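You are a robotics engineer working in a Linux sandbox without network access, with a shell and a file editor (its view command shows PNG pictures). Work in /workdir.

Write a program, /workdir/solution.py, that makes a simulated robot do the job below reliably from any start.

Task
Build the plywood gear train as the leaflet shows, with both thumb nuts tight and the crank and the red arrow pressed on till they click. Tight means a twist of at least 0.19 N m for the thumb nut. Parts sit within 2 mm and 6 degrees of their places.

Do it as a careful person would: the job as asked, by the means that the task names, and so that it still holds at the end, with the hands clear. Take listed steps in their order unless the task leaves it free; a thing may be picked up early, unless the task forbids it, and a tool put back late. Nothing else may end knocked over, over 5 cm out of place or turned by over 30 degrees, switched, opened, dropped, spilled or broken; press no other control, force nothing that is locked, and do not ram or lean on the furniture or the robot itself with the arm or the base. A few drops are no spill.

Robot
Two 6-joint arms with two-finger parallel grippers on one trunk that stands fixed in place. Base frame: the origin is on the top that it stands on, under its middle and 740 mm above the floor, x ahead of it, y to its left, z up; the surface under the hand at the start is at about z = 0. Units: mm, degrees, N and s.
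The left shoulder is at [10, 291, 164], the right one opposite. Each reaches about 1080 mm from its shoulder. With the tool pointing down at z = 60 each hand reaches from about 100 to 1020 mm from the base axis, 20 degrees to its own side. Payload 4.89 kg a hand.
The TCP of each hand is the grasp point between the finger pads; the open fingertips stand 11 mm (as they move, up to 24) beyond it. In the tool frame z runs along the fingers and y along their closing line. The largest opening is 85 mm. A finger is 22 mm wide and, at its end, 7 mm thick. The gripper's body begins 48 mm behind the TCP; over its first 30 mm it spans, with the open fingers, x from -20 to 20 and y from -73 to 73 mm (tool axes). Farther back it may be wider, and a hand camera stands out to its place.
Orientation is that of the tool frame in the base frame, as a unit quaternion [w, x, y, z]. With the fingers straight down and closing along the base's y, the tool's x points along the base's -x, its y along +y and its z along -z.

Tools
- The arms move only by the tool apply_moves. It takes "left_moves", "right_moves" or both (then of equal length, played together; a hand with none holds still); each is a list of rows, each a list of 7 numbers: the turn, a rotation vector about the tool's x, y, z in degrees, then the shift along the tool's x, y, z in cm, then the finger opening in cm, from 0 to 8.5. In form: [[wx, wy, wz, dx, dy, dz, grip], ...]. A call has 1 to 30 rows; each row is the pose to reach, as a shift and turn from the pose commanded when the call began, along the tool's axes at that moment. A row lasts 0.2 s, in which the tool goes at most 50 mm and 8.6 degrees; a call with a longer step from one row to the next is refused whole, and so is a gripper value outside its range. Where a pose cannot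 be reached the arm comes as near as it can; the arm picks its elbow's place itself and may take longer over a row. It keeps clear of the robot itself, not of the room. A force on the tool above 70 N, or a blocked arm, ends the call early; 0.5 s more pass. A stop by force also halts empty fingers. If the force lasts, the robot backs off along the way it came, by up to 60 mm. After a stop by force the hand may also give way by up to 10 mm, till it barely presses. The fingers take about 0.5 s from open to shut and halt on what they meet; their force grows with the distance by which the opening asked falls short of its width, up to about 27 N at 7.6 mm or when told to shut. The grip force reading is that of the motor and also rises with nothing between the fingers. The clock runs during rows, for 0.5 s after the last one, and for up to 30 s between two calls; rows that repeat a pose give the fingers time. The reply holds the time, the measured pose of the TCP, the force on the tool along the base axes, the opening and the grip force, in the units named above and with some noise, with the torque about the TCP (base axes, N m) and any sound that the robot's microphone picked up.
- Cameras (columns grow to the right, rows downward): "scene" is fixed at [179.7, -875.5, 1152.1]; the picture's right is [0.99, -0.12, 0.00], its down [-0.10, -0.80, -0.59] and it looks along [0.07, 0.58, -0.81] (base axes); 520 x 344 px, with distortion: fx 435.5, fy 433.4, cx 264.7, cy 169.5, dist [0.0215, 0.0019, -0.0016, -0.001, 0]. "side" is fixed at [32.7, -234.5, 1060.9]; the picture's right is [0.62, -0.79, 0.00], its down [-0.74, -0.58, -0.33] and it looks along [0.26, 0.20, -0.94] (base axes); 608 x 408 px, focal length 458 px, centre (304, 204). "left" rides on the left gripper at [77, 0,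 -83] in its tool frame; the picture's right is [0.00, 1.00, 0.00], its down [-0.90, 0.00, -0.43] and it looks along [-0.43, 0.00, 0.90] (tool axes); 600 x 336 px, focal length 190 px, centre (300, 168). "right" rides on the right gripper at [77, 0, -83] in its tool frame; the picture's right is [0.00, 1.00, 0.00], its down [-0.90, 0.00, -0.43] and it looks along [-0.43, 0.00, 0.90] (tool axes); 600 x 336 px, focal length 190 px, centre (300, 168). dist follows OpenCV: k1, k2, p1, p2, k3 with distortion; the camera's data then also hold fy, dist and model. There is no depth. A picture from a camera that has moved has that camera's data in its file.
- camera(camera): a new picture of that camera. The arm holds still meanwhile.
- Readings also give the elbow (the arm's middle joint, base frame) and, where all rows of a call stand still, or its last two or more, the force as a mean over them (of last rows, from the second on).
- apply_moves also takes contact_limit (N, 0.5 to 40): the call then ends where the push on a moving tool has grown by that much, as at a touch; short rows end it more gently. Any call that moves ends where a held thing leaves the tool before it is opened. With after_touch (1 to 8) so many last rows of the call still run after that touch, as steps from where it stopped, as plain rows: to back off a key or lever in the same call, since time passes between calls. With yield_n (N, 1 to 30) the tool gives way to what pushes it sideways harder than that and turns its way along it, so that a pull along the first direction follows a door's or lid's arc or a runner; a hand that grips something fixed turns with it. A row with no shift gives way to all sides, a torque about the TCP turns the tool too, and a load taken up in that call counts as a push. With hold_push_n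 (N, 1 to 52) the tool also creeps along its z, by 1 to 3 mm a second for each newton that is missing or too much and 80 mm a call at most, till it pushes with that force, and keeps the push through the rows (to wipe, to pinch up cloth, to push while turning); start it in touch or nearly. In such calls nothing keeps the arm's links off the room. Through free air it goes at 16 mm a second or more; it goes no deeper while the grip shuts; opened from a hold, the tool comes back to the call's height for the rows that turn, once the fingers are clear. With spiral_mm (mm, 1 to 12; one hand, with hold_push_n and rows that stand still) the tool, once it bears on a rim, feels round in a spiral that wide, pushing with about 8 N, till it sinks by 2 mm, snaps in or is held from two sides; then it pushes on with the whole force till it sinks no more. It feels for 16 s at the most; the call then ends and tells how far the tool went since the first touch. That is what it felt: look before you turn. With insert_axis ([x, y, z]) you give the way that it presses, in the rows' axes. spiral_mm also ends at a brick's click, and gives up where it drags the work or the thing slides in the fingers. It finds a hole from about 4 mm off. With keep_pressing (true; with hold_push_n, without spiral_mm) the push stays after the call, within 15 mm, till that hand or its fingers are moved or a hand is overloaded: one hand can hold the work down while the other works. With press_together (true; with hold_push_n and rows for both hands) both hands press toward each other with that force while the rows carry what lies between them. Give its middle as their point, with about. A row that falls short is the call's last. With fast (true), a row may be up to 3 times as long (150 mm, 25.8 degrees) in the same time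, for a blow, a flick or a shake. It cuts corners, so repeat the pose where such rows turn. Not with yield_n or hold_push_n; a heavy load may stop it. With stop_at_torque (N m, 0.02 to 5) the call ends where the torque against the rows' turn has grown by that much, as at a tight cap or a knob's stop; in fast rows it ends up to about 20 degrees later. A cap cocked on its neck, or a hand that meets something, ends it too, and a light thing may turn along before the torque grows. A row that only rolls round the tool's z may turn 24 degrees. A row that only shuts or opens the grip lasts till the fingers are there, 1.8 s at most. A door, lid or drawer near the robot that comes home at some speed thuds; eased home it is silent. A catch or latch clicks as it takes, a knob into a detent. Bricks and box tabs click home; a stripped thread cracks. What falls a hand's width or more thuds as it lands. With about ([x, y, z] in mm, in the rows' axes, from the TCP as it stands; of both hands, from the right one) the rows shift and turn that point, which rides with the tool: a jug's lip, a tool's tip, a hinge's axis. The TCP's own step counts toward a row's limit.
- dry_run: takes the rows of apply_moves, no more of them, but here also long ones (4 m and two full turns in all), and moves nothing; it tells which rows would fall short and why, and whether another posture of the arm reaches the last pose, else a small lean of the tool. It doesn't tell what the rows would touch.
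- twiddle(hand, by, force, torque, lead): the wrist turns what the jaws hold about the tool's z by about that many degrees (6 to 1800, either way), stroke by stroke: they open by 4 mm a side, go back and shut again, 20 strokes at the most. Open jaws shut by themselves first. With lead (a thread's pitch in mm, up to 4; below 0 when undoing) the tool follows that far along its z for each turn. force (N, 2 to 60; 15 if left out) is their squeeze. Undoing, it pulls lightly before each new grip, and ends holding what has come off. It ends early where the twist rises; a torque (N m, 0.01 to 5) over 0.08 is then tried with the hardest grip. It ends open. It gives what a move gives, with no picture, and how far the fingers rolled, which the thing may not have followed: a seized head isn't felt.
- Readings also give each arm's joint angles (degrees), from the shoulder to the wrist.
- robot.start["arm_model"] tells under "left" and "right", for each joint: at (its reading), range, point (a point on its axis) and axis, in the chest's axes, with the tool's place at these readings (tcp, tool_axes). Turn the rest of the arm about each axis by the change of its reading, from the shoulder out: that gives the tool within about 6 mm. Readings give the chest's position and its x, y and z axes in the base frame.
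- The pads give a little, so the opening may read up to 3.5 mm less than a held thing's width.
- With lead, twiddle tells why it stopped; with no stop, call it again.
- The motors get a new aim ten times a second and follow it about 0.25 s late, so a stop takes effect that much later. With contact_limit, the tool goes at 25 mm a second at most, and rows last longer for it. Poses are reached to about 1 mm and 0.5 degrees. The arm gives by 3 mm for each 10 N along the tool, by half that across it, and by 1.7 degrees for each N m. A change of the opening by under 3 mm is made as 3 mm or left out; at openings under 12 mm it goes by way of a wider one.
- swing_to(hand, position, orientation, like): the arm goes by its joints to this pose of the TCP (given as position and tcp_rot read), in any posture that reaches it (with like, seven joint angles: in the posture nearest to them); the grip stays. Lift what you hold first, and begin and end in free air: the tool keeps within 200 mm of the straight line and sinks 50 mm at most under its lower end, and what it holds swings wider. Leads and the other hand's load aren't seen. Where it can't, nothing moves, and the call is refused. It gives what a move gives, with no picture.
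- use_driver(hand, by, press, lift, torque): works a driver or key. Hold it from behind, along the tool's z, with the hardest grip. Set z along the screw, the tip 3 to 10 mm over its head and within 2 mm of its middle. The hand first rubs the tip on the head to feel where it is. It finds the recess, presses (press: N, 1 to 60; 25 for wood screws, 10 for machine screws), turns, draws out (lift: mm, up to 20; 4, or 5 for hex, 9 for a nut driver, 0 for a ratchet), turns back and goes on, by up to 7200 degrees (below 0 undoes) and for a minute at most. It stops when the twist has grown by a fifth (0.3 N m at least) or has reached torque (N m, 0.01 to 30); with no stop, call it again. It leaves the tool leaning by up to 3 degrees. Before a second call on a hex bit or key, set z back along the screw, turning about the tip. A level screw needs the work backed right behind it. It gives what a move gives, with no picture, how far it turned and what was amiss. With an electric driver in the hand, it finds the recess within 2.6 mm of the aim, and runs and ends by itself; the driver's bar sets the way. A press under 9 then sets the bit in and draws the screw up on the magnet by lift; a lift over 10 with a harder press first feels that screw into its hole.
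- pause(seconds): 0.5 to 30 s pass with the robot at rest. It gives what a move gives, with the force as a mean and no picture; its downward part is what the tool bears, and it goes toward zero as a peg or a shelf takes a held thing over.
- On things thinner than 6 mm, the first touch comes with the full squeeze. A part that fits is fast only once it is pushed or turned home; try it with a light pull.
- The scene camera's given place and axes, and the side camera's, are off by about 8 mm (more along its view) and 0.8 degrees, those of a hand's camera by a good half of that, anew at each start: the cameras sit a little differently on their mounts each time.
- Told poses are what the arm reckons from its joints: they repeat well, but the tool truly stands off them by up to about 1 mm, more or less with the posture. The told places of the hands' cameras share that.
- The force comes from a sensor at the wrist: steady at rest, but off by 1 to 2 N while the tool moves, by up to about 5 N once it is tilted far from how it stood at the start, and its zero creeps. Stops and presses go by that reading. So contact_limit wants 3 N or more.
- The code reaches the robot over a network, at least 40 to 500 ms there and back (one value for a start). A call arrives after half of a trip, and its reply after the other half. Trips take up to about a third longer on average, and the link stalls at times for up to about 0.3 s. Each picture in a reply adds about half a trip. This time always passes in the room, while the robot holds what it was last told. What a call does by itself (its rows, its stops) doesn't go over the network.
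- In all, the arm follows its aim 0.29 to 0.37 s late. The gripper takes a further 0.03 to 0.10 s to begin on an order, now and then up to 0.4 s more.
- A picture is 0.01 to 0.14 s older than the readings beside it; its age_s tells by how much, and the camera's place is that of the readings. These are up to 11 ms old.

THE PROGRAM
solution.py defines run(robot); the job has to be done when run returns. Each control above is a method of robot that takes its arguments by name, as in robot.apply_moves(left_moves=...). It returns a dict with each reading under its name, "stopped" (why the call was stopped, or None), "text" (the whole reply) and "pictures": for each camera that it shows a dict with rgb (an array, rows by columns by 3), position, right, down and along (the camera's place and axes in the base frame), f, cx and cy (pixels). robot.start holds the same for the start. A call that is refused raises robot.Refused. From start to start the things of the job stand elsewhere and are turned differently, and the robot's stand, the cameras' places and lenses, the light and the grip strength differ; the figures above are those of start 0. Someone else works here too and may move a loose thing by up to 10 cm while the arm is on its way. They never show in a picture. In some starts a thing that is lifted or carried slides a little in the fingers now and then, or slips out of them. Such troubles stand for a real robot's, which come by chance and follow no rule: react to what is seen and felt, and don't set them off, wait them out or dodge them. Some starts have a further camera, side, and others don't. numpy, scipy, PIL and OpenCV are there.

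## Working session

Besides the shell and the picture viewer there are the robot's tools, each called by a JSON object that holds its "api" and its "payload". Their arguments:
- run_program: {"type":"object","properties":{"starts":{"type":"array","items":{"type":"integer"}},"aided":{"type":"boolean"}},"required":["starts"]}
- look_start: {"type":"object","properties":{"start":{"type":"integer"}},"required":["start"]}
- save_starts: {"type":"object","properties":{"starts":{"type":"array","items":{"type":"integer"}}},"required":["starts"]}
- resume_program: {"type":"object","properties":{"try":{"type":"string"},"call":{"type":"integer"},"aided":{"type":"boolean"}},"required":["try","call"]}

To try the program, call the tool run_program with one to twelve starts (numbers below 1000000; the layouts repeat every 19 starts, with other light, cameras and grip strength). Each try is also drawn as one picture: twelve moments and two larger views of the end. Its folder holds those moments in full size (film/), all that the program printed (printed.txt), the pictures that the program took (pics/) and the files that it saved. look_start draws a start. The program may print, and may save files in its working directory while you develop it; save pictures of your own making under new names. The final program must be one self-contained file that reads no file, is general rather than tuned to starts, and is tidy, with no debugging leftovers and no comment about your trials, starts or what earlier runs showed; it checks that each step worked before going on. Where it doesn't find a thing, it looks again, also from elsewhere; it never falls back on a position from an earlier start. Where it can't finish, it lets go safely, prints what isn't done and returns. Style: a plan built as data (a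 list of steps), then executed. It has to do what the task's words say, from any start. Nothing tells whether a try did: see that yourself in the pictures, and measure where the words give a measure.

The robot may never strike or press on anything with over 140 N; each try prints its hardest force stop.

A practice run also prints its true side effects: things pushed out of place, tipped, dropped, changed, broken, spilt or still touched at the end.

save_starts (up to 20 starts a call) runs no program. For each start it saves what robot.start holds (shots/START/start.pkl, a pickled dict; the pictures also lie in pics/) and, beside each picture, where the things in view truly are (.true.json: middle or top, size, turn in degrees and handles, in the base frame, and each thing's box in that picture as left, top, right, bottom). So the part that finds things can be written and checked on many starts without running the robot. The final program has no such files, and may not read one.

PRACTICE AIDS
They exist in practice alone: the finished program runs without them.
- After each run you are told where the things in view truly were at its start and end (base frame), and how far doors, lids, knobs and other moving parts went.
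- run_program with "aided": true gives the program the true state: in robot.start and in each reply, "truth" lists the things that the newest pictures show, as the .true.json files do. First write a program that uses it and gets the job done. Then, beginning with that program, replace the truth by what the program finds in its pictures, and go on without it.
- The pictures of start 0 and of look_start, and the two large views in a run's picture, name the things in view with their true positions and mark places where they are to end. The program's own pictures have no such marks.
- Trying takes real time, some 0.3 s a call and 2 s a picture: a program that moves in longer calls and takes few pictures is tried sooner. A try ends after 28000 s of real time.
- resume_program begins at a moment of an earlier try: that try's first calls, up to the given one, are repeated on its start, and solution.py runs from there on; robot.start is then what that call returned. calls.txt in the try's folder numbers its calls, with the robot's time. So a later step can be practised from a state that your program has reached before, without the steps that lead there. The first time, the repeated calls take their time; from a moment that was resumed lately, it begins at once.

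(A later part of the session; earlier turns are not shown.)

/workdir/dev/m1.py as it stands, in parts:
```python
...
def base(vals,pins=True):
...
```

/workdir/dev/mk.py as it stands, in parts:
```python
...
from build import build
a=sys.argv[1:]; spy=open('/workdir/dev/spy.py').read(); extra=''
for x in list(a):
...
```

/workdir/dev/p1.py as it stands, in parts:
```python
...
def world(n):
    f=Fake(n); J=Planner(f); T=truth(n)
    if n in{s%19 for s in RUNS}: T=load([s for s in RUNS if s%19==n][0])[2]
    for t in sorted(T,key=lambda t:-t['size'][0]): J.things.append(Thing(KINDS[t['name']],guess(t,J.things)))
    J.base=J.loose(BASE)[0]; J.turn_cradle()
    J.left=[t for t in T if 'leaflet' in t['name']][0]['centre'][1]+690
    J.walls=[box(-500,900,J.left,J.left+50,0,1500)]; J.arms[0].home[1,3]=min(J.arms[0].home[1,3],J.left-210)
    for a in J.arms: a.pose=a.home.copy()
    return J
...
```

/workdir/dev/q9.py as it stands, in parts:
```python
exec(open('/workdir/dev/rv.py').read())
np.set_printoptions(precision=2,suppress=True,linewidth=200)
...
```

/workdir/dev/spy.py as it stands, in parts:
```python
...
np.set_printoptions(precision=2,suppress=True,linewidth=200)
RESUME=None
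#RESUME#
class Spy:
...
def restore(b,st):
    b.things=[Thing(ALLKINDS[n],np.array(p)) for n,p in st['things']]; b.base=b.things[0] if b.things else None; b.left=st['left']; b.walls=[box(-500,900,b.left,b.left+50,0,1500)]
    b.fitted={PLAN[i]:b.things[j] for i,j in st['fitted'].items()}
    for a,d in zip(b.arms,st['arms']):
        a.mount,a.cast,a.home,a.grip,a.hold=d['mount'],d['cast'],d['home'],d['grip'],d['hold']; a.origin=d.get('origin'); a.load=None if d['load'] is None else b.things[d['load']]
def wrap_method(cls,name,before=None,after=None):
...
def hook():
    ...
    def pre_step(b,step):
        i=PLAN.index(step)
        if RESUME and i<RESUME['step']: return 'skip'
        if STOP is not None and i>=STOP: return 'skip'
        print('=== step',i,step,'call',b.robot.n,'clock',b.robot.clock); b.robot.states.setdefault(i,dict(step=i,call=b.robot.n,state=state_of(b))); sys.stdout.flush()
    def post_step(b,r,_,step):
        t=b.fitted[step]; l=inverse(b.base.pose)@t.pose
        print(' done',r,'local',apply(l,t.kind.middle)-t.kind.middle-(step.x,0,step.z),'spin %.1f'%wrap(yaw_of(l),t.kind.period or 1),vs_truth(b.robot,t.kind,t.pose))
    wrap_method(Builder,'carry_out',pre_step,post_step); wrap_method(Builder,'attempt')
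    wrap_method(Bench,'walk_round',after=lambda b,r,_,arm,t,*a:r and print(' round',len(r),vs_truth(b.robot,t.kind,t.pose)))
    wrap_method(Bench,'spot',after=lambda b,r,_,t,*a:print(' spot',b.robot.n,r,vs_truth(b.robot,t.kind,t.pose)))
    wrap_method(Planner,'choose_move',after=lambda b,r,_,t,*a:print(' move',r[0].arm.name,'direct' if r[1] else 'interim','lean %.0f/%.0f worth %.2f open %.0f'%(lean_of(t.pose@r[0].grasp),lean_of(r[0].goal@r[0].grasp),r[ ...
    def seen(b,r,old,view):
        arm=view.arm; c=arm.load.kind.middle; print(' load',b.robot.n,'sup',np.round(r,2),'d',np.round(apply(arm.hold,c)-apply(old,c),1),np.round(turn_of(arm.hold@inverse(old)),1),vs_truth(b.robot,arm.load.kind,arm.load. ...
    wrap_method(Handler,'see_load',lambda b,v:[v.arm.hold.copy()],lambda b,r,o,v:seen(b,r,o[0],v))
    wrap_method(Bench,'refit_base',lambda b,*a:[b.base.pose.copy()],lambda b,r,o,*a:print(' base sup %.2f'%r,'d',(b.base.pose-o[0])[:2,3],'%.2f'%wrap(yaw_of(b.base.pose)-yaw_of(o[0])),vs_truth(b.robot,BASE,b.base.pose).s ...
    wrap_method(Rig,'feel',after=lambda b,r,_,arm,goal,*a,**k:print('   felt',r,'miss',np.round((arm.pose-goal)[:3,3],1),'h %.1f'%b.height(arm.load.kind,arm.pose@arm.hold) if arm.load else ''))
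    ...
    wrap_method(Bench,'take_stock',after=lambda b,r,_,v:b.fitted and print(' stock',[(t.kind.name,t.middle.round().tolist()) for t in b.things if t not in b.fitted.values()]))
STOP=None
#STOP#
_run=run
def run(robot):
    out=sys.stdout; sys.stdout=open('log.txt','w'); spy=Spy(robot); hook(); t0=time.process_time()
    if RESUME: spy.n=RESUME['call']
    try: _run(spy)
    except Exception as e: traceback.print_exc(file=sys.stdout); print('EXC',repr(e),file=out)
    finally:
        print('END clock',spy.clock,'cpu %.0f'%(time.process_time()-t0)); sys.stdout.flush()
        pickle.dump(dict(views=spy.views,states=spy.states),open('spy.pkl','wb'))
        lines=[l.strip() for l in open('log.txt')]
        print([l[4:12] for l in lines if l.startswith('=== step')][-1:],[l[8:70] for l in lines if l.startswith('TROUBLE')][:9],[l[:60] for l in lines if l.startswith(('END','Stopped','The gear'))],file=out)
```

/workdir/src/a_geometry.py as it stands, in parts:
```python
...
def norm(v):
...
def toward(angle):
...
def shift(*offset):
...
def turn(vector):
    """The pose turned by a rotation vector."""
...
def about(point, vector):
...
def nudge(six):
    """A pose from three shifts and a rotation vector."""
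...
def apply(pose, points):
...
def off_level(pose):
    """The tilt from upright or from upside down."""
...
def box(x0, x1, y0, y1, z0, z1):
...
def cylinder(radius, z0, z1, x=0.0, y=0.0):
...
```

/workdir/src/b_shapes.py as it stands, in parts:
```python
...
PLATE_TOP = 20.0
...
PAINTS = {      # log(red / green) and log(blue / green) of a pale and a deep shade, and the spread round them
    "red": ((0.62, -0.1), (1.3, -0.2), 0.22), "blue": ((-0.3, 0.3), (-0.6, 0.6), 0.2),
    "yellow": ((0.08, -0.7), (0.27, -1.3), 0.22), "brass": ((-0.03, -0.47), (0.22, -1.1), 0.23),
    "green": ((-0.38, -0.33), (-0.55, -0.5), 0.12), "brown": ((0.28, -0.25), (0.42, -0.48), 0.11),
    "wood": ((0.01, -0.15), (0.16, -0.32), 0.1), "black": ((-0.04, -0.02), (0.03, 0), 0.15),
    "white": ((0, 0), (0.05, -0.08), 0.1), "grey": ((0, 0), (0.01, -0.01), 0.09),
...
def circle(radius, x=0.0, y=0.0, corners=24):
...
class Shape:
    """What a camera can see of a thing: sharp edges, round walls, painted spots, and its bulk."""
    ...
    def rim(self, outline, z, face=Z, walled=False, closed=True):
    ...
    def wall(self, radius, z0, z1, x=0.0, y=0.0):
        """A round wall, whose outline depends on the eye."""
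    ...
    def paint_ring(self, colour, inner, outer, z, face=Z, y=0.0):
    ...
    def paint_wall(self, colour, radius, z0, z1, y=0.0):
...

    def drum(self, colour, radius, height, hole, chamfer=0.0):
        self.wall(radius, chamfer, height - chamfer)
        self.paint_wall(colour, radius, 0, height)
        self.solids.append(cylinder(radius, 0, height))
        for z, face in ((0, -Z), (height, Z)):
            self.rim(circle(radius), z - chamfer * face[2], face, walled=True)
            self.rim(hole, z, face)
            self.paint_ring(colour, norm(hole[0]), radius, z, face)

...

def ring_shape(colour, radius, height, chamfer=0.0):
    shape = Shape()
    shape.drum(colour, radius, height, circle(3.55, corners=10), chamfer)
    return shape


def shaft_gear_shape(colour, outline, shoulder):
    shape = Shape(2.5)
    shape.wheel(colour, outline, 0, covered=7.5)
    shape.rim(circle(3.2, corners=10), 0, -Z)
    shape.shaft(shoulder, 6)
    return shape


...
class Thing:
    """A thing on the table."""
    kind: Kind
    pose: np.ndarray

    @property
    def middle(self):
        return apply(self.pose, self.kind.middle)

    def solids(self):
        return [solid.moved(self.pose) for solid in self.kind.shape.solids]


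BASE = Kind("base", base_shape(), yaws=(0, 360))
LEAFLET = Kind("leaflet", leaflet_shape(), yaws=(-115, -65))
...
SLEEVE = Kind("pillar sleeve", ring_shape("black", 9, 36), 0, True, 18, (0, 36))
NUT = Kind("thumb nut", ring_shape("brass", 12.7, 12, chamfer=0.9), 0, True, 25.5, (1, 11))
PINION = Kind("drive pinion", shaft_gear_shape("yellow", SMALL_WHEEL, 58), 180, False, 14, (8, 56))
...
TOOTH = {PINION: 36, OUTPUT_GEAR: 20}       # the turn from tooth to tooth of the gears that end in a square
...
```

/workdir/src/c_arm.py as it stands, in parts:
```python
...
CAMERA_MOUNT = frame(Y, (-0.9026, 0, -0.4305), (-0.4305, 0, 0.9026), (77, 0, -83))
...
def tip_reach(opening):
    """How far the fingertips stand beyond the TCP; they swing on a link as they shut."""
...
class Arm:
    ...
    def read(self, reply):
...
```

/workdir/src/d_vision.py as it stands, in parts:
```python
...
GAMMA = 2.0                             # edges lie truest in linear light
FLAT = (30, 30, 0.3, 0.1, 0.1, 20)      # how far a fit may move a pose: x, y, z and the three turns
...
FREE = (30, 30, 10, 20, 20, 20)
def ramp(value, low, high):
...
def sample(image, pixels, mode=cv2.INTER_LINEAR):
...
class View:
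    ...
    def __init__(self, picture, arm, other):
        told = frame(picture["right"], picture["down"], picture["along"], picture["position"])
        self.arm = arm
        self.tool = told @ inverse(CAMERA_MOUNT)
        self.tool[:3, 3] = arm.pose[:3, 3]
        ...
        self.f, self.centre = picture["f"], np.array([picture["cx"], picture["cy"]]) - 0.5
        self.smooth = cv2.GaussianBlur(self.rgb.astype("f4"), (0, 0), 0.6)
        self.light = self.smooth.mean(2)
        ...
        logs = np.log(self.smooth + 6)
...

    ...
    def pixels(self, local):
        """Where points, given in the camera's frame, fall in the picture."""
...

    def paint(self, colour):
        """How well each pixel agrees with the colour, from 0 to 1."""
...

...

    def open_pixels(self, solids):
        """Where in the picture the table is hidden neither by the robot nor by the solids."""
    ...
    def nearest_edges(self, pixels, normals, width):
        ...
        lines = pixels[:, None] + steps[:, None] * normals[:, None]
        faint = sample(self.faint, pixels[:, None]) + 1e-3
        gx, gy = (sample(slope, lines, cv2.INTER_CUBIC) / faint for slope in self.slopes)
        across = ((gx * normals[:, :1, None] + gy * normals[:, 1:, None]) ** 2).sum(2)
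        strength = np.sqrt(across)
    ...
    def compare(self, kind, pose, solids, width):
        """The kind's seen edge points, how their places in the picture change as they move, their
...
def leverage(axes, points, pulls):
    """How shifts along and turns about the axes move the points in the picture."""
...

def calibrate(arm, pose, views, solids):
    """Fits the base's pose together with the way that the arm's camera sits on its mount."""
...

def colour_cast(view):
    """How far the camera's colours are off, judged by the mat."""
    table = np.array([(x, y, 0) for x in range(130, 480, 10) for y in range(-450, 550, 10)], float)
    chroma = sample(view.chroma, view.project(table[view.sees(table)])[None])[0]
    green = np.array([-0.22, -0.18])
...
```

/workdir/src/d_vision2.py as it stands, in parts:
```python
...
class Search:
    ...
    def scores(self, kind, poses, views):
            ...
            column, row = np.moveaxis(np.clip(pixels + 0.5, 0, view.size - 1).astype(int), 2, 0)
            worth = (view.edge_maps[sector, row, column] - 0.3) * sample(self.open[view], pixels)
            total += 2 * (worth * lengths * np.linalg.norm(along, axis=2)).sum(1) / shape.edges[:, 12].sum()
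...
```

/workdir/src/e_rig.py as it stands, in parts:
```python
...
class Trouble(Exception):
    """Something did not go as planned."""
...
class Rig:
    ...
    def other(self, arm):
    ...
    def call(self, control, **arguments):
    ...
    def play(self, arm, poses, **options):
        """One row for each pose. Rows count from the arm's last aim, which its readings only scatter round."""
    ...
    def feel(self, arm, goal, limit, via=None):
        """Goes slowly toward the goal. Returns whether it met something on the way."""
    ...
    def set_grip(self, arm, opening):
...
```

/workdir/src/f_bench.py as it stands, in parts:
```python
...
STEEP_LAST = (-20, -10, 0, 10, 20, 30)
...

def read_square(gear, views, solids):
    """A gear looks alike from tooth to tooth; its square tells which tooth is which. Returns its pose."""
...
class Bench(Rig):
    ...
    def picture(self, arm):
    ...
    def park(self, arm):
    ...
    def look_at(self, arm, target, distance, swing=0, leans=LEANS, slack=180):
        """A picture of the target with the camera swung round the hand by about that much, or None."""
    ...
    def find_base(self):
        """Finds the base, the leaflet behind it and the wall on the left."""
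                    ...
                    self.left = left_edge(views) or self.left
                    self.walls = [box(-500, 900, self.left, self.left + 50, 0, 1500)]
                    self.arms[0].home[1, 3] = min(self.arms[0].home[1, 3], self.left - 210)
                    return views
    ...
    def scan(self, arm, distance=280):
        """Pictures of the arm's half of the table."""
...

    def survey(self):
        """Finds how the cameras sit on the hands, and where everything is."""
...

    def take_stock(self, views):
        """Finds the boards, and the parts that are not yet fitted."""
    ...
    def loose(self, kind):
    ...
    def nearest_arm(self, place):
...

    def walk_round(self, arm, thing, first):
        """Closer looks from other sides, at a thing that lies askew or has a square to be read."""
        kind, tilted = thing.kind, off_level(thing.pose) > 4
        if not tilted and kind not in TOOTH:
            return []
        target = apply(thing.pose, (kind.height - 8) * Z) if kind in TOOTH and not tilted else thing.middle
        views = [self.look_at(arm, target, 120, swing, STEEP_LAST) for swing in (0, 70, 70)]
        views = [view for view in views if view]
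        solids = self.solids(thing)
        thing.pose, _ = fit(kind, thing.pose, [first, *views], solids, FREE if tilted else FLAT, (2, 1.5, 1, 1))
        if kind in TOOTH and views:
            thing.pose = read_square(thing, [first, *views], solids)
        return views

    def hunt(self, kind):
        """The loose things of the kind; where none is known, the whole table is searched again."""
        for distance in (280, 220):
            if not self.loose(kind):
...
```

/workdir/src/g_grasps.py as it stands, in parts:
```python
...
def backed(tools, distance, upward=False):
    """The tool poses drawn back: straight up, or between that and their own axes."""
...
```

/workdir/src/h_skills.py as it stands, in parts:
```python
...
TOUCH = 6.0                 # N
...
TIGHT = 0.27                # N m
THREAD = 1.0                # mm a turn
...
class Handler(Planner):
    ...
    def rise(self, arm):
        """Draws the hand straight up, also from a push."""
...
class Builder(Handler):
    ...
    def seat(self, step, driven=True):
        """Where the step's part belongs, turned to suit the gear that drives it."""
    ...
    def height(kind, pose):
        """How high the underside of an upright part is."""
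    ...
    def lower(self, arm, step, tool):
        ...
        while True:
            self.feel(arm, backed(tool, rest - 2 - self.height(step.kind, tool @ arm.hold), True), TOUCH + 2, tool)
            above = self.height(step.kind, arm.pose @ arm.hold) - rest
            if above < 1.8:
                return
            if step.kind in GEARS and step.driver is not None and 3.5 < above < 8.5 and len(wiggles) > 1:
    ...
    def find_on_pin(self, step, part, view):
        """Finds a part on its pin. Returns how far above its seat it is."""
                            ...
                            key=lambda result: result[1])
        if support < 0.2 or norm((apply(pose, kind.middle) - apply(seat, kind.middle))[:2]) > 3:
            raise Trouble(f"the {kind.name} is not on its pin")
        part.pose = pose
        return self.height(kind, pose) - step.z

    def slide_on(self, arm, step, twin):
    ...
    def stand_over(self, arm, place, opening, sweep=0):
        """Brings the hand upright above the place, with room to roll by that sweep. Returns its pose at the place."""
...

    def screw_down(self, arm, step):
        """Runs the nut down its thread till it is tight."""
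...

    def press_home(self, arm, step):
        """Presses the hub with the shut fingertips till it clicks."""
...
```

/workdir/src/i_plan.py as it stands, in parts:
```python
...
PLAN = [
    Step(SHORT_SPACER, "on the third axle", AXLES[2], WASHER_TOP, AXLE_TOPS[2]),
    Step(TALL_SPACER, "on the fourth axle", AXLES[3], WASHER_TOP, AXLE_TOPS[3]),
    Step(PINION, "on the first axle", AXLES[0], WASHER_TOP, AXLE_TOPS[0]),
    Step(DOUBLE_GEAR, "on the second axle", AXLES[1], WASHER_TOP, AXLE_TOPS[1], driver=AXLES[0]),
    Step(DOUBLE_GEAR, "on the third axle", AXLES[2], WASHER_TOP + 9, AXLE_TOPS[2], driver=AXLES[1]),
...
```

```bash
cd /workdir && export OMP_NUM_THREADS=1 OPENBLAS_NUM_THREADS=1 && cat > dev/ed.py <<'E'
def sub(f,old,new,count=1):
    p='/workdir/src/'+f if '/' not in f else '/workdir/'+f; s=open(p).read()
    assert s.count(old)>=1,(f,old[:60]); assert count!=1 or s.count(old)==1,(f,'many',old[:60])
    open(p,'w').write(s.replace(old,new))
def between(f,a,b,new):
    p='/workdir/src/'+f; s=open(p).read(); i=s.index(a); j=s.index(b,i) if b else len(s)
    open(p,'w').write(s[:i]+new+s[j:])
E
python - <<'E'
exec(open('/workdir/dev/ed.py').read())
# shapes
sub('b_shapes.py','''    def drum(self, colour, radius, height, hole, chamfer=0.0):
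        self.wall(radius, chamfer, height - chamfer)
        self.paint_wall(colour, radius, 0, height)
        self.solids.append(cylinder(radius, 0, height))
        for z, face in ((0, -Z), (height, Z)):
            self.rim(circle(radius), z - chamfer * face[2], face, walled=True)
''','''    def drum(self, colour, radius, height, hole):
        self.wall(radius, 0, height)
        self.paint_wall(colour, radius, 0, height)
        self.solids.append(cylinder(radius, 0, height))
        for z, face in ((0, -Z), (height, Z)):
            self.rim(circle(radius), z, face, walled=True)
''')
between('b_shapes.py','def ring_shape','def shaft_gear_shape','''def ring_shape(colour, radius, height):
    shape = Shape()
    shape.drum(colour, radius, height, circle(3.55, corners=10))
    return shape


def nut_shape():
    """A disc that stands on a collar."""
    shape = Shape()
    shape.wall(12.6, 3.2, 11.3)
    shape.paint_wall("brass", 12.6, 2.5, 12)
    shape.rim(circle(7.2, corners=16), 0, -Z, walled=True)
    for z, edge, face in ((0, 3.2, -Z), (12, 11.3, Z)):
        shape.rim(circle(12.6), edge, face, walled=True)
        shape.rim(circle(3.7, corners=10), z, face)
        shape.paint_ring("brass", 3.7, 12.6, z, face)
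    shape.solids += [cylinder(12.6, 2.5, 12), cylinder(7.2, 0, 2.5)]
    return shape


''')
sub('b_shapes.py','''ring_shape("brass", 12.7, 12, chamfer=0.9), 0, True, 25.5, (1, 11))''','''nut_shape(), 0, False, 25.4, (3, 11.5))''')
# vision: memory, calibration
between('d_vision.py','''        self.smooth = cv2''','''    @property
    def camera''','''
''')
between('d_vision.py','    def paint(self, colour):','    def open_pixels','''    @functools.lru_cache(maxsize=4)
    def colours(self):
        """Each pixel's brightness, and its logs of red and of blue over green."""
        smooth = cv2.GaussianBlur(self.rgb.astype("f4"), (0, 0), 0.6)
        logs = np.log(smooth + 6)
        return smooth.mean(2), logs[..., ::2] - logs[..., 1:2]

    @functools.lru_cache(maxsize=10)
    def gradients(self):
        """The slopes of each colour along the rows and the columns, and the slope of a faint edge."""
        linear = cv2.GaussianBlur((self.rgb.astype("f4") + 8) ** GAMMA, (0, 0), 0.6)
        level = cv2.blur(linear, (9, 9)) ** (1 / GAMMA)
        faint = (2.3 + 0.09 * level.mean(2, keepdims=True)) * GAMMA * level ** (GAMMA - 1)
        return [image.round().astype("i2") for image in (cv2.Scharr(linear, -1, 1, 0) / 32,
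                                                         cv2.Scharr(linear, -1, 0, 1) / 32, faint)]

    @functools.lru_cache(maxsize=24)
    def paint(self, colour):
        """How well each pixel agrees with the colour, from 0 to 1."""
        light, chroma = self.colours()
        pale, deep, spread = map(np.float32, PAINTS[colour])
        off = chroma - np.float32(self.arm.cast) - pale
        off -= np.clip(off @ (deep - pale) / norm(deep - pale) ** 2, 0, 1)[..., None] * (deep - pale)
        agreement = 1 / (1 + ((off ** 2).sum(2) / spread ** 2) ** 2)
        if colour in ("white", "grey", "wood", "brass", "yellow"):
            agreement = np.maximum(agreement, ramp(light, 215, 238) * (0.9 if colour in ("white", "wood") else 0.6))
        if colour in ("white", "black"):
            window = 1 + 2 * round(32 * self.f / max(self.camera[2, 3], 130))
            contrast = light / (cv2.medianBlur(light.astype("u1"), window) + 1.0)
            agreement *= ramp(contrast, 0.95, 1.2) if colour == "white" else ramp(contrast, 0.9, 0.65)
        return agreement.astype("f4")

    @functools.lru_cache(maxsize=6)
    def edge_maps(self):
        """For eight directions, stacked: how clear an edge of that direction is near each pixel."""
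        *slopes, faint = self.gradients()
        gx, gy = (slope / faint.astype("f4") for slope in slopes)
        xx, xy, yy = (gx * gx).sum(2), (gx * gy).sum(2), (gy * gy).sum(2)
        maps = []
        for c, s, _ in (np.float32(toward(22.5 * k)) for k in range(8)):
            across = np.maximum(xx * s * s - 2 * xy * c * s + yy * c * c, 0)
            clarity = across / (across + 1) * (across / (xx + yy + 1e-6)) ** 3
            maps.append(np.maximum(clarity, 1.2 * cv2.GaussianBlur(clarity, (0, 0), 2)).astype("f2"))
        return np.array(maps)

''')
sub('d_vision.py','''        faint = sample(self.faint, pixels[:, None]) + 1e-3
        gx, gy = (sample(slope, lines, cv2.INTER_CUBIC) / faint for slope in self.slopes)
''','''        *slopes, faint = self.gradients()
        faint = sample(faint, pixels[:, None]) + 1e-3
        gx, gy = (sample(slope, lines, cv2.INTER_CUBIC) / faint for slope in slopes)
''')
sub('d_vision.py','view.chroma','view.colours()[1]',0)
sub('d_vision2.py','view.edge_maps[','view.edge_maps()[')
between('d_vision.py','def calibrate','def colour_cast','''def calibrate(arms, pose, close, far):
    """Fits the base's pose together with the way that each camera sits on its mount: first to the
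    close pictures, then to the far ones too. Returns the pose and how well the poorer camera agrees."""
    stiffness = np.diag(1 / np.square([30, 30, 20] + [4, 4, 6, 0.5, 0.5, 0.3] * 2))
    change, start = np.zeros(15), pose
    stages = [(close, width) for width in (10, 10, 8, 8, 6, 5, 4, 3, 2, 1.5)]
    for views, width in stages + [(close + far, width) for width in (3, 2, 2, 1.5, 1, 1)]:
        normal, right_side, support = stiffness.copy(), -stiffness @ change, {arm: [0] for arm in arms}
        for view in views:
            points, pulls, offsets, trust = view.compare(BASE, pose, (), width)
            rows = np.hstack([leverage(shift(pose[:3, 3]), points, pulls)[:, [0, 1, 5]],
                              *(-leverage(view.camera, points, pulls) * (view.arm is arm) for arm in arms)])
            normal += rows.T * trust @ rows / width ** 2
            right_side += rows.T @ (trust * offsets) / width ** 2
            support[view.arm].extend(trust)
        change += np.linalg.solve(normal, right_side)
        pose = shift(*change[:2], 0) @ start @ turn(change[2] * Z)
        for arm, six in zip(arms, change[3:].reshape(2, 6)):
            arm.mount = CAMERA_MOUNT @ nudge(six)
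    return pose, min(np.mean(trust) for trust in support.values())


''')
# bench
sub('f_bench.py','''                    self.walls = [box(-500, 900, self.left, self.left + 50, 0, 1500)]
''','''                    self.walls = room_walls(self.left, leaflet)
''')
sub('f_bench.py','''def read_square''','''def room_walls(left, leaflet):
    """The wall on the left, and the one behind the leaflet with its window sill."""
    return [box(-500, 900, left, left + 50, 0, 1500), box(leaflet.pose[0, 3] + 150, 1000, -1200, 1200, 0, 1500)]


def read_square''')
between('f_bench.py','    def survey(self):','    def take_stock','''    def circle_base(self, arm, distance):
        """Pictures of the base from four sides."""
        self.park(self.other(arm))
        views = [self.look_at(arm, self.base.pose[:3, 3] + PLATE_TOP * Z, distance, side * arm.side - arm.facing, slack=30)
                 for side in (90, 180, 270, 0)]
        return [view for view in views if view]

    def survey(self):
        """Finds how the cameras sit on the hands, and where everything is."""
        for distance in (230, 200, 260):
            far, close, views = self.find_base(), [], []
            for arm in self.arms:
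                close += self.circle_base(arm, distance)
                views += self.scan(arm)
            self.base.pose, support = calibrate(self.arms, self.base.pose, close, far[-2:])
            if support > 0.3:
                return self.take_stock(far + close + views)
        raise Trouble("the cameras show the base too poorly")

''')
between('f_bench.py','    def walk_round','    def hunt','''    def walk_round(self, arm, thing, first):
        """Closer looks from other sides, at a thing that lies askew or has a square or a collar to be read."""
        kind, tilted = thing.kind, off_level(thing.pose) > 4
        if not tilted and kind not in (*TOOTH, NUT):
            return []
        target = apply(thing.pose, (kind.height - 8) * Z) if kind in TOOTH and not tilted else thing.middle
        views = [self.look_at(arm, target, 120, swing, STEEP_LAST) for swing in (0, 70, 70)]
        views = [view for view in views if view]
        solids = self.solids(thing)
        starts = [thing.pose, thing.pose @ about(kind.middle, 180 * X)][:1 + (kind is NUT)]
        fits = [fit(kind, start, [first, *views], solids, FREE if tilted else FLAT, (2, 1.5, 1, 1)) for start in starts]
        thing.pose, _ = max(fits, key=lambda result: result[1])
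        if kind in TOOTH and views:
            thing.pose = read_square(thing, [first, *views], solids)
        return views

''')
# skills
sub('h_skills.py','''            self.feel(arm, backed(tool, rest - 2 - self.height(step.kind, tool @ arm.hold), True), TOUCH + 2, tool)
            above = self.height(step.kind, arm.pose @ arm.hold) - rest
            if above < 1.8:
''','''            self.feel(arm, backed(tool, rest - 4.5 - self.height(step.kind, tool @ arm.hold), True), TOUCH + 2, tool)
            above = self.height(step.kind, arm.pose @ arm.hold) - rest
            if above < -3.2:
                raise Trouble(f"the {step.kind.name} meets nothing where its seat should be")
            if above < 1.8:
''')
sub('h_skills.py','''        if support < 0.2 or norm((apply(pose, kind.middle) - apply(seat, kind.middle))[:2]) > 3:
            raise Trouble(f"the {kind.name} is not on its pin")
        part.pose = pose
        return self.height(kind, pose) - step.z
''','''        above = self.height(kind, pose) - step.z
        if support < 0.22 or above < -2.2 or norm((apply(pose, kind.middle) - apply(seat, kind.middle))[:2]) > 2:
            self.fitted.pop(step, None)
            raise Trouble(f"the {kind.name} is not on its pin")
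        part.pose = pose
        return above
''')
between('h_skills.py','    def screw_down','    def press_home','''    def twiddle(self, arm, **arguments):
        """Turns a nut stroke by stroke. Returns whether it got as tight as asked."""
        reply = self.call("twiddle", hand=arm.name, **arguments)
        arm.aim, arm.grip = arm.pose, arm.opening
        if arm.opening < NUT.width - 3:
            raise Trouble("the thumb nut is not between the fingers")
        return "torque asked for" in reply["text"]

    def screw_down(self, arm, step):
        """Runs the nut down its thread till it is tight."""
        nut, reach = self.fitted[step], (tip_reach(NUT.width) + 3) * Z
        tool = self.stand_over(arm, apply(self.seat(step), reach), NUT.width + 13, 180)
        above = self.find_on_pin(step, nut, self.picture(arm))
        tool[:3, 3] = apply(self.seat(step), reach)
        if self.feel(arm, backed(tool, above, True), TOUCH):
            raise Trouble("the fingers do not go round the thumb nut")
        for _ in range(7):
            left = arm.pose[2, 3] - tool[2, 3]
            if self.twiddle(arm, by=float(np.clip(360 * left / THREAD, 360, 1440)), torque=TIGHT,
                            lead=THREAD if left > 0 else 0.05):
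                if self.find_on_pin(step, nut, self.picture(arm)) < 2.5:
                    return self.rise(arm)
                self.twiddle(arm, by=-180, lead=-THREAD)
                self.set_grip(arm, NUT.width + 13)
        raise Trouble("the thumb nut does not get tight")

''')
sub('dev/spy.py','b.walls=[box(-500,900,b.left,b.left+50,0,1500)]','b.walls=room_walls(b.left,b.things[1])')
sub('dev/rv.py','b.walls=[box(-500,900,b.left,b.left+50,0,1500)]','b.walls=room_walls(b.left,b.things[1]) if b.things else []')
sub('dev/p1.py','J.walls=[box(-500,900,J.left,J.left+50,0,1500)]','J.walls=room_walls(J.left,J.loose(LEAFLET)[0])')
sub('dev/spy.py','''            s.n+=1
''','''            s.n+=1
            if s.clock>LIMIT: raise RuntimeError('too long')
''')
sub('dev/spy.py','RESUME=None\n','RESUME=None; LIMIT=2300; AFTER=None\n')
sub('dev/spy.py','''        print('END clock',spy.clock,'cpu %.0f'%(time.process_time()-t0))''','''        print('END clock',spy.clock,'cpu %.0f'%(time.process_time()-t0),'MB',__import__('resource').getrusage(0).ru_maxrss//1000)''')
sub('dev/spy.py','''STOP=None
''','''    global fit
    old_fit=fit
    def fit(*a,**k):
        r=old_fit(*a,**k); who=sys._getframe(1); name=who.f_code.co_name
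        if name=='<genexpr>': name=who.f_back.f_code.co_name
        if name in('take','walk_round','find_on_pin','read_square'): SUP.setdefault(name,[]).append(round(r[1],2))
        return r
    def sups(name): return lambda *a:print('   sups',name,SUP.pop(name,''),SUP.pop('read_square',''))
    wrap_method(Bench,'walk_round',after=lambda b,r,*a:r and sups('walk_round')()); wrap_method(Builder,'find_on_pin',after=sups('find_on_pin')); wrap_method(Handler,'take',after=sups('take'))
    wrap_method(Builder,'read_shaft',after=sups(''))
SUP={}
STOP=None
''')
sub('dev/spy.py',"""    wrap_method(Builder,'carry_out',pre_step,post_step);""","""    wrap_method(Builder,'carry_out',pre_step,lambda b,r,c,step:(post_step(b,r,c,step),globals().get('after_step',lambda *a:0)(b,step)));""")
E
cat > dev/x_torque.py <<'E'
def after_step(b,step):
    if step is not PLAN[-1]: return
    step=PLAN[10]; arm=b.nearest_arm(b.fitted[step].middle); b.park(b.other(arm))
    tool=b.stand_over(arm,apply(b.seat(step),(tip_reach(NUT.width)+3)*Z),NUT.width+13,60)
    def tell(): b.picture(arm); print('TQ truth',[(t['name'][:9],t['centre'],t['yaw']) for t in b.robot.truth if t['name'] in('thumb nut','gear train base')]); 
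    b.find_on_pin(step,b.fitted[step],b.picture(arm)); tool[:3,3]=apply(b.seat(step),(tip_reach(NUT.width)+3)*Z)
    b.feel(arm,tool,6); tell(); print('TQ',[t for t in b.robot.truth if t['name']=='thumb nut'][:1]); b.set_grip(arm,0)
    r=b.call('pause',seconds=.5); T=[r[arm.name+'_wrist_torque'][2]]
    for i in range(9):
        r=b.play(arm,[arm.aim@turn(1.5*Z)]*3); T.append(r[arm.name+'_wrist_torque'][2]); arm.aim=arm.aim
    print('TQ',T,r['text'][-200:] if 'heard' in r['text'] else ''); b.set_grip(arm,NUT.width+13); tell(); b.rise(arm)
E
time python dev/p1.py
```

```text
bridge plate 1916; double gear 2230; output gear 37200; drive pinion 100992; thumb nut 41424; crank 13924; pillar sleeve 123384; arrow 17288; short spacer 41424; tall spacer 41424; 
0: output g l l20/20 w1.60; thumb nu r l20/20 w1.42; thumb nu STUCK R191 t180; arrow via(r l60/60 w-0.65 t60) r l0/0 w1.47; 11s
1: short sp l l20/20 w1.17; double g l l36/30 w1.16; output g l l22/0 w2.10; arrow via(r l20/20 w1.33 t0) r l0/0 w1.47; 3s
2: short spacer MISSING; drive pi l l20/20 w2.06; arrow r l30/30 w0.31 narrow; 2s
3: output g l l21/10 w1.82; thumb nu r l20/20 w1.42; 3s
4: arrow r l10/10 w1.26; 2s
5: drive pi via(l l21/65 w0.90 t15) l l0/0 w2.33; pillar s l l0/0 w2.29; arrow r l10/10 w1.23; 4s
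6: drive pi via(l l26/66 w0.42 narrow t15) l l0/0 w2.33; output g l l21/0 w2.14; thumb nu via(r l20/20 w1.15 t0) r l0/0 w1.98; thumb nu r l20/20 w1.42; 3s
7: short sp l l30/30 w0.81; drive pi l l20/20 w1.59; output g via(l l46/30 w1.19 t0) l l0/0 w2.31; pillar s r l20/20 w2.02; thumb nu r l20/20 w1.42; crank via(r l20/20 w1.33 t0) r l0/0 w1.44; arrow STUCK R114 t0; 3s
8: short sp l l30/30 w0.81; double g l l20/20 w1.48; thumb nu via(r l30/30 w1.69 t60) r l0/0 w1.98; arrow r l10/10 w1.26; 8s
9: output g l l32/20 w1.68; thumb nu r l20/20 w1.42; thumb nu STUCK R255 t180; 10s
10: short sp l l30/30 w0.81; double g l l20/20 w1.71; 3s
11: tall spa l l20/20 w1.48; double g l l19/0 w2.14; output g l l19/10 w2.07; arrow via(r l20/20 w1.33 t0) r l0/0 w1.47; 2s
12: double g l l27/20 w1.62; thumb nu via(r l31/61 w0.12 t30) r l0/0 w1.98; crank r l10/10 w1.24; 3s
13: thumb nu STUCK R288 t180; 9s
14: output g l l30/30 w1.72; thumb nu STUCK R220 t180; arrow r l20/20 w1.67; 11s
15: drive pi via(l l51/50 w0.51 t0) l l0/0 w2.33; double g l l20/20 w1.48; thumb nu STUCK R298 t45; arrow r l10/10 w1.15; 3s
16: tall spa via(l l20/10 w1.95 t30) l l0/0 w1.98; double g via(l l30/30 w1.37 t0) l l0/0 w2.24; 5s
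17: short spacer MISSING; double g l l23/10 w1.61; thumb nu STUCK R187 t180; arrow via(r l30/30 w0.92 t0) r l0/0 w1.47; 10s
18: thumb nu r l20/20 w1.42; thumb nu r l30/30 w1.13; 2s
real	1m0.196s
user	1m41.048s
sys	0m1.972s
```

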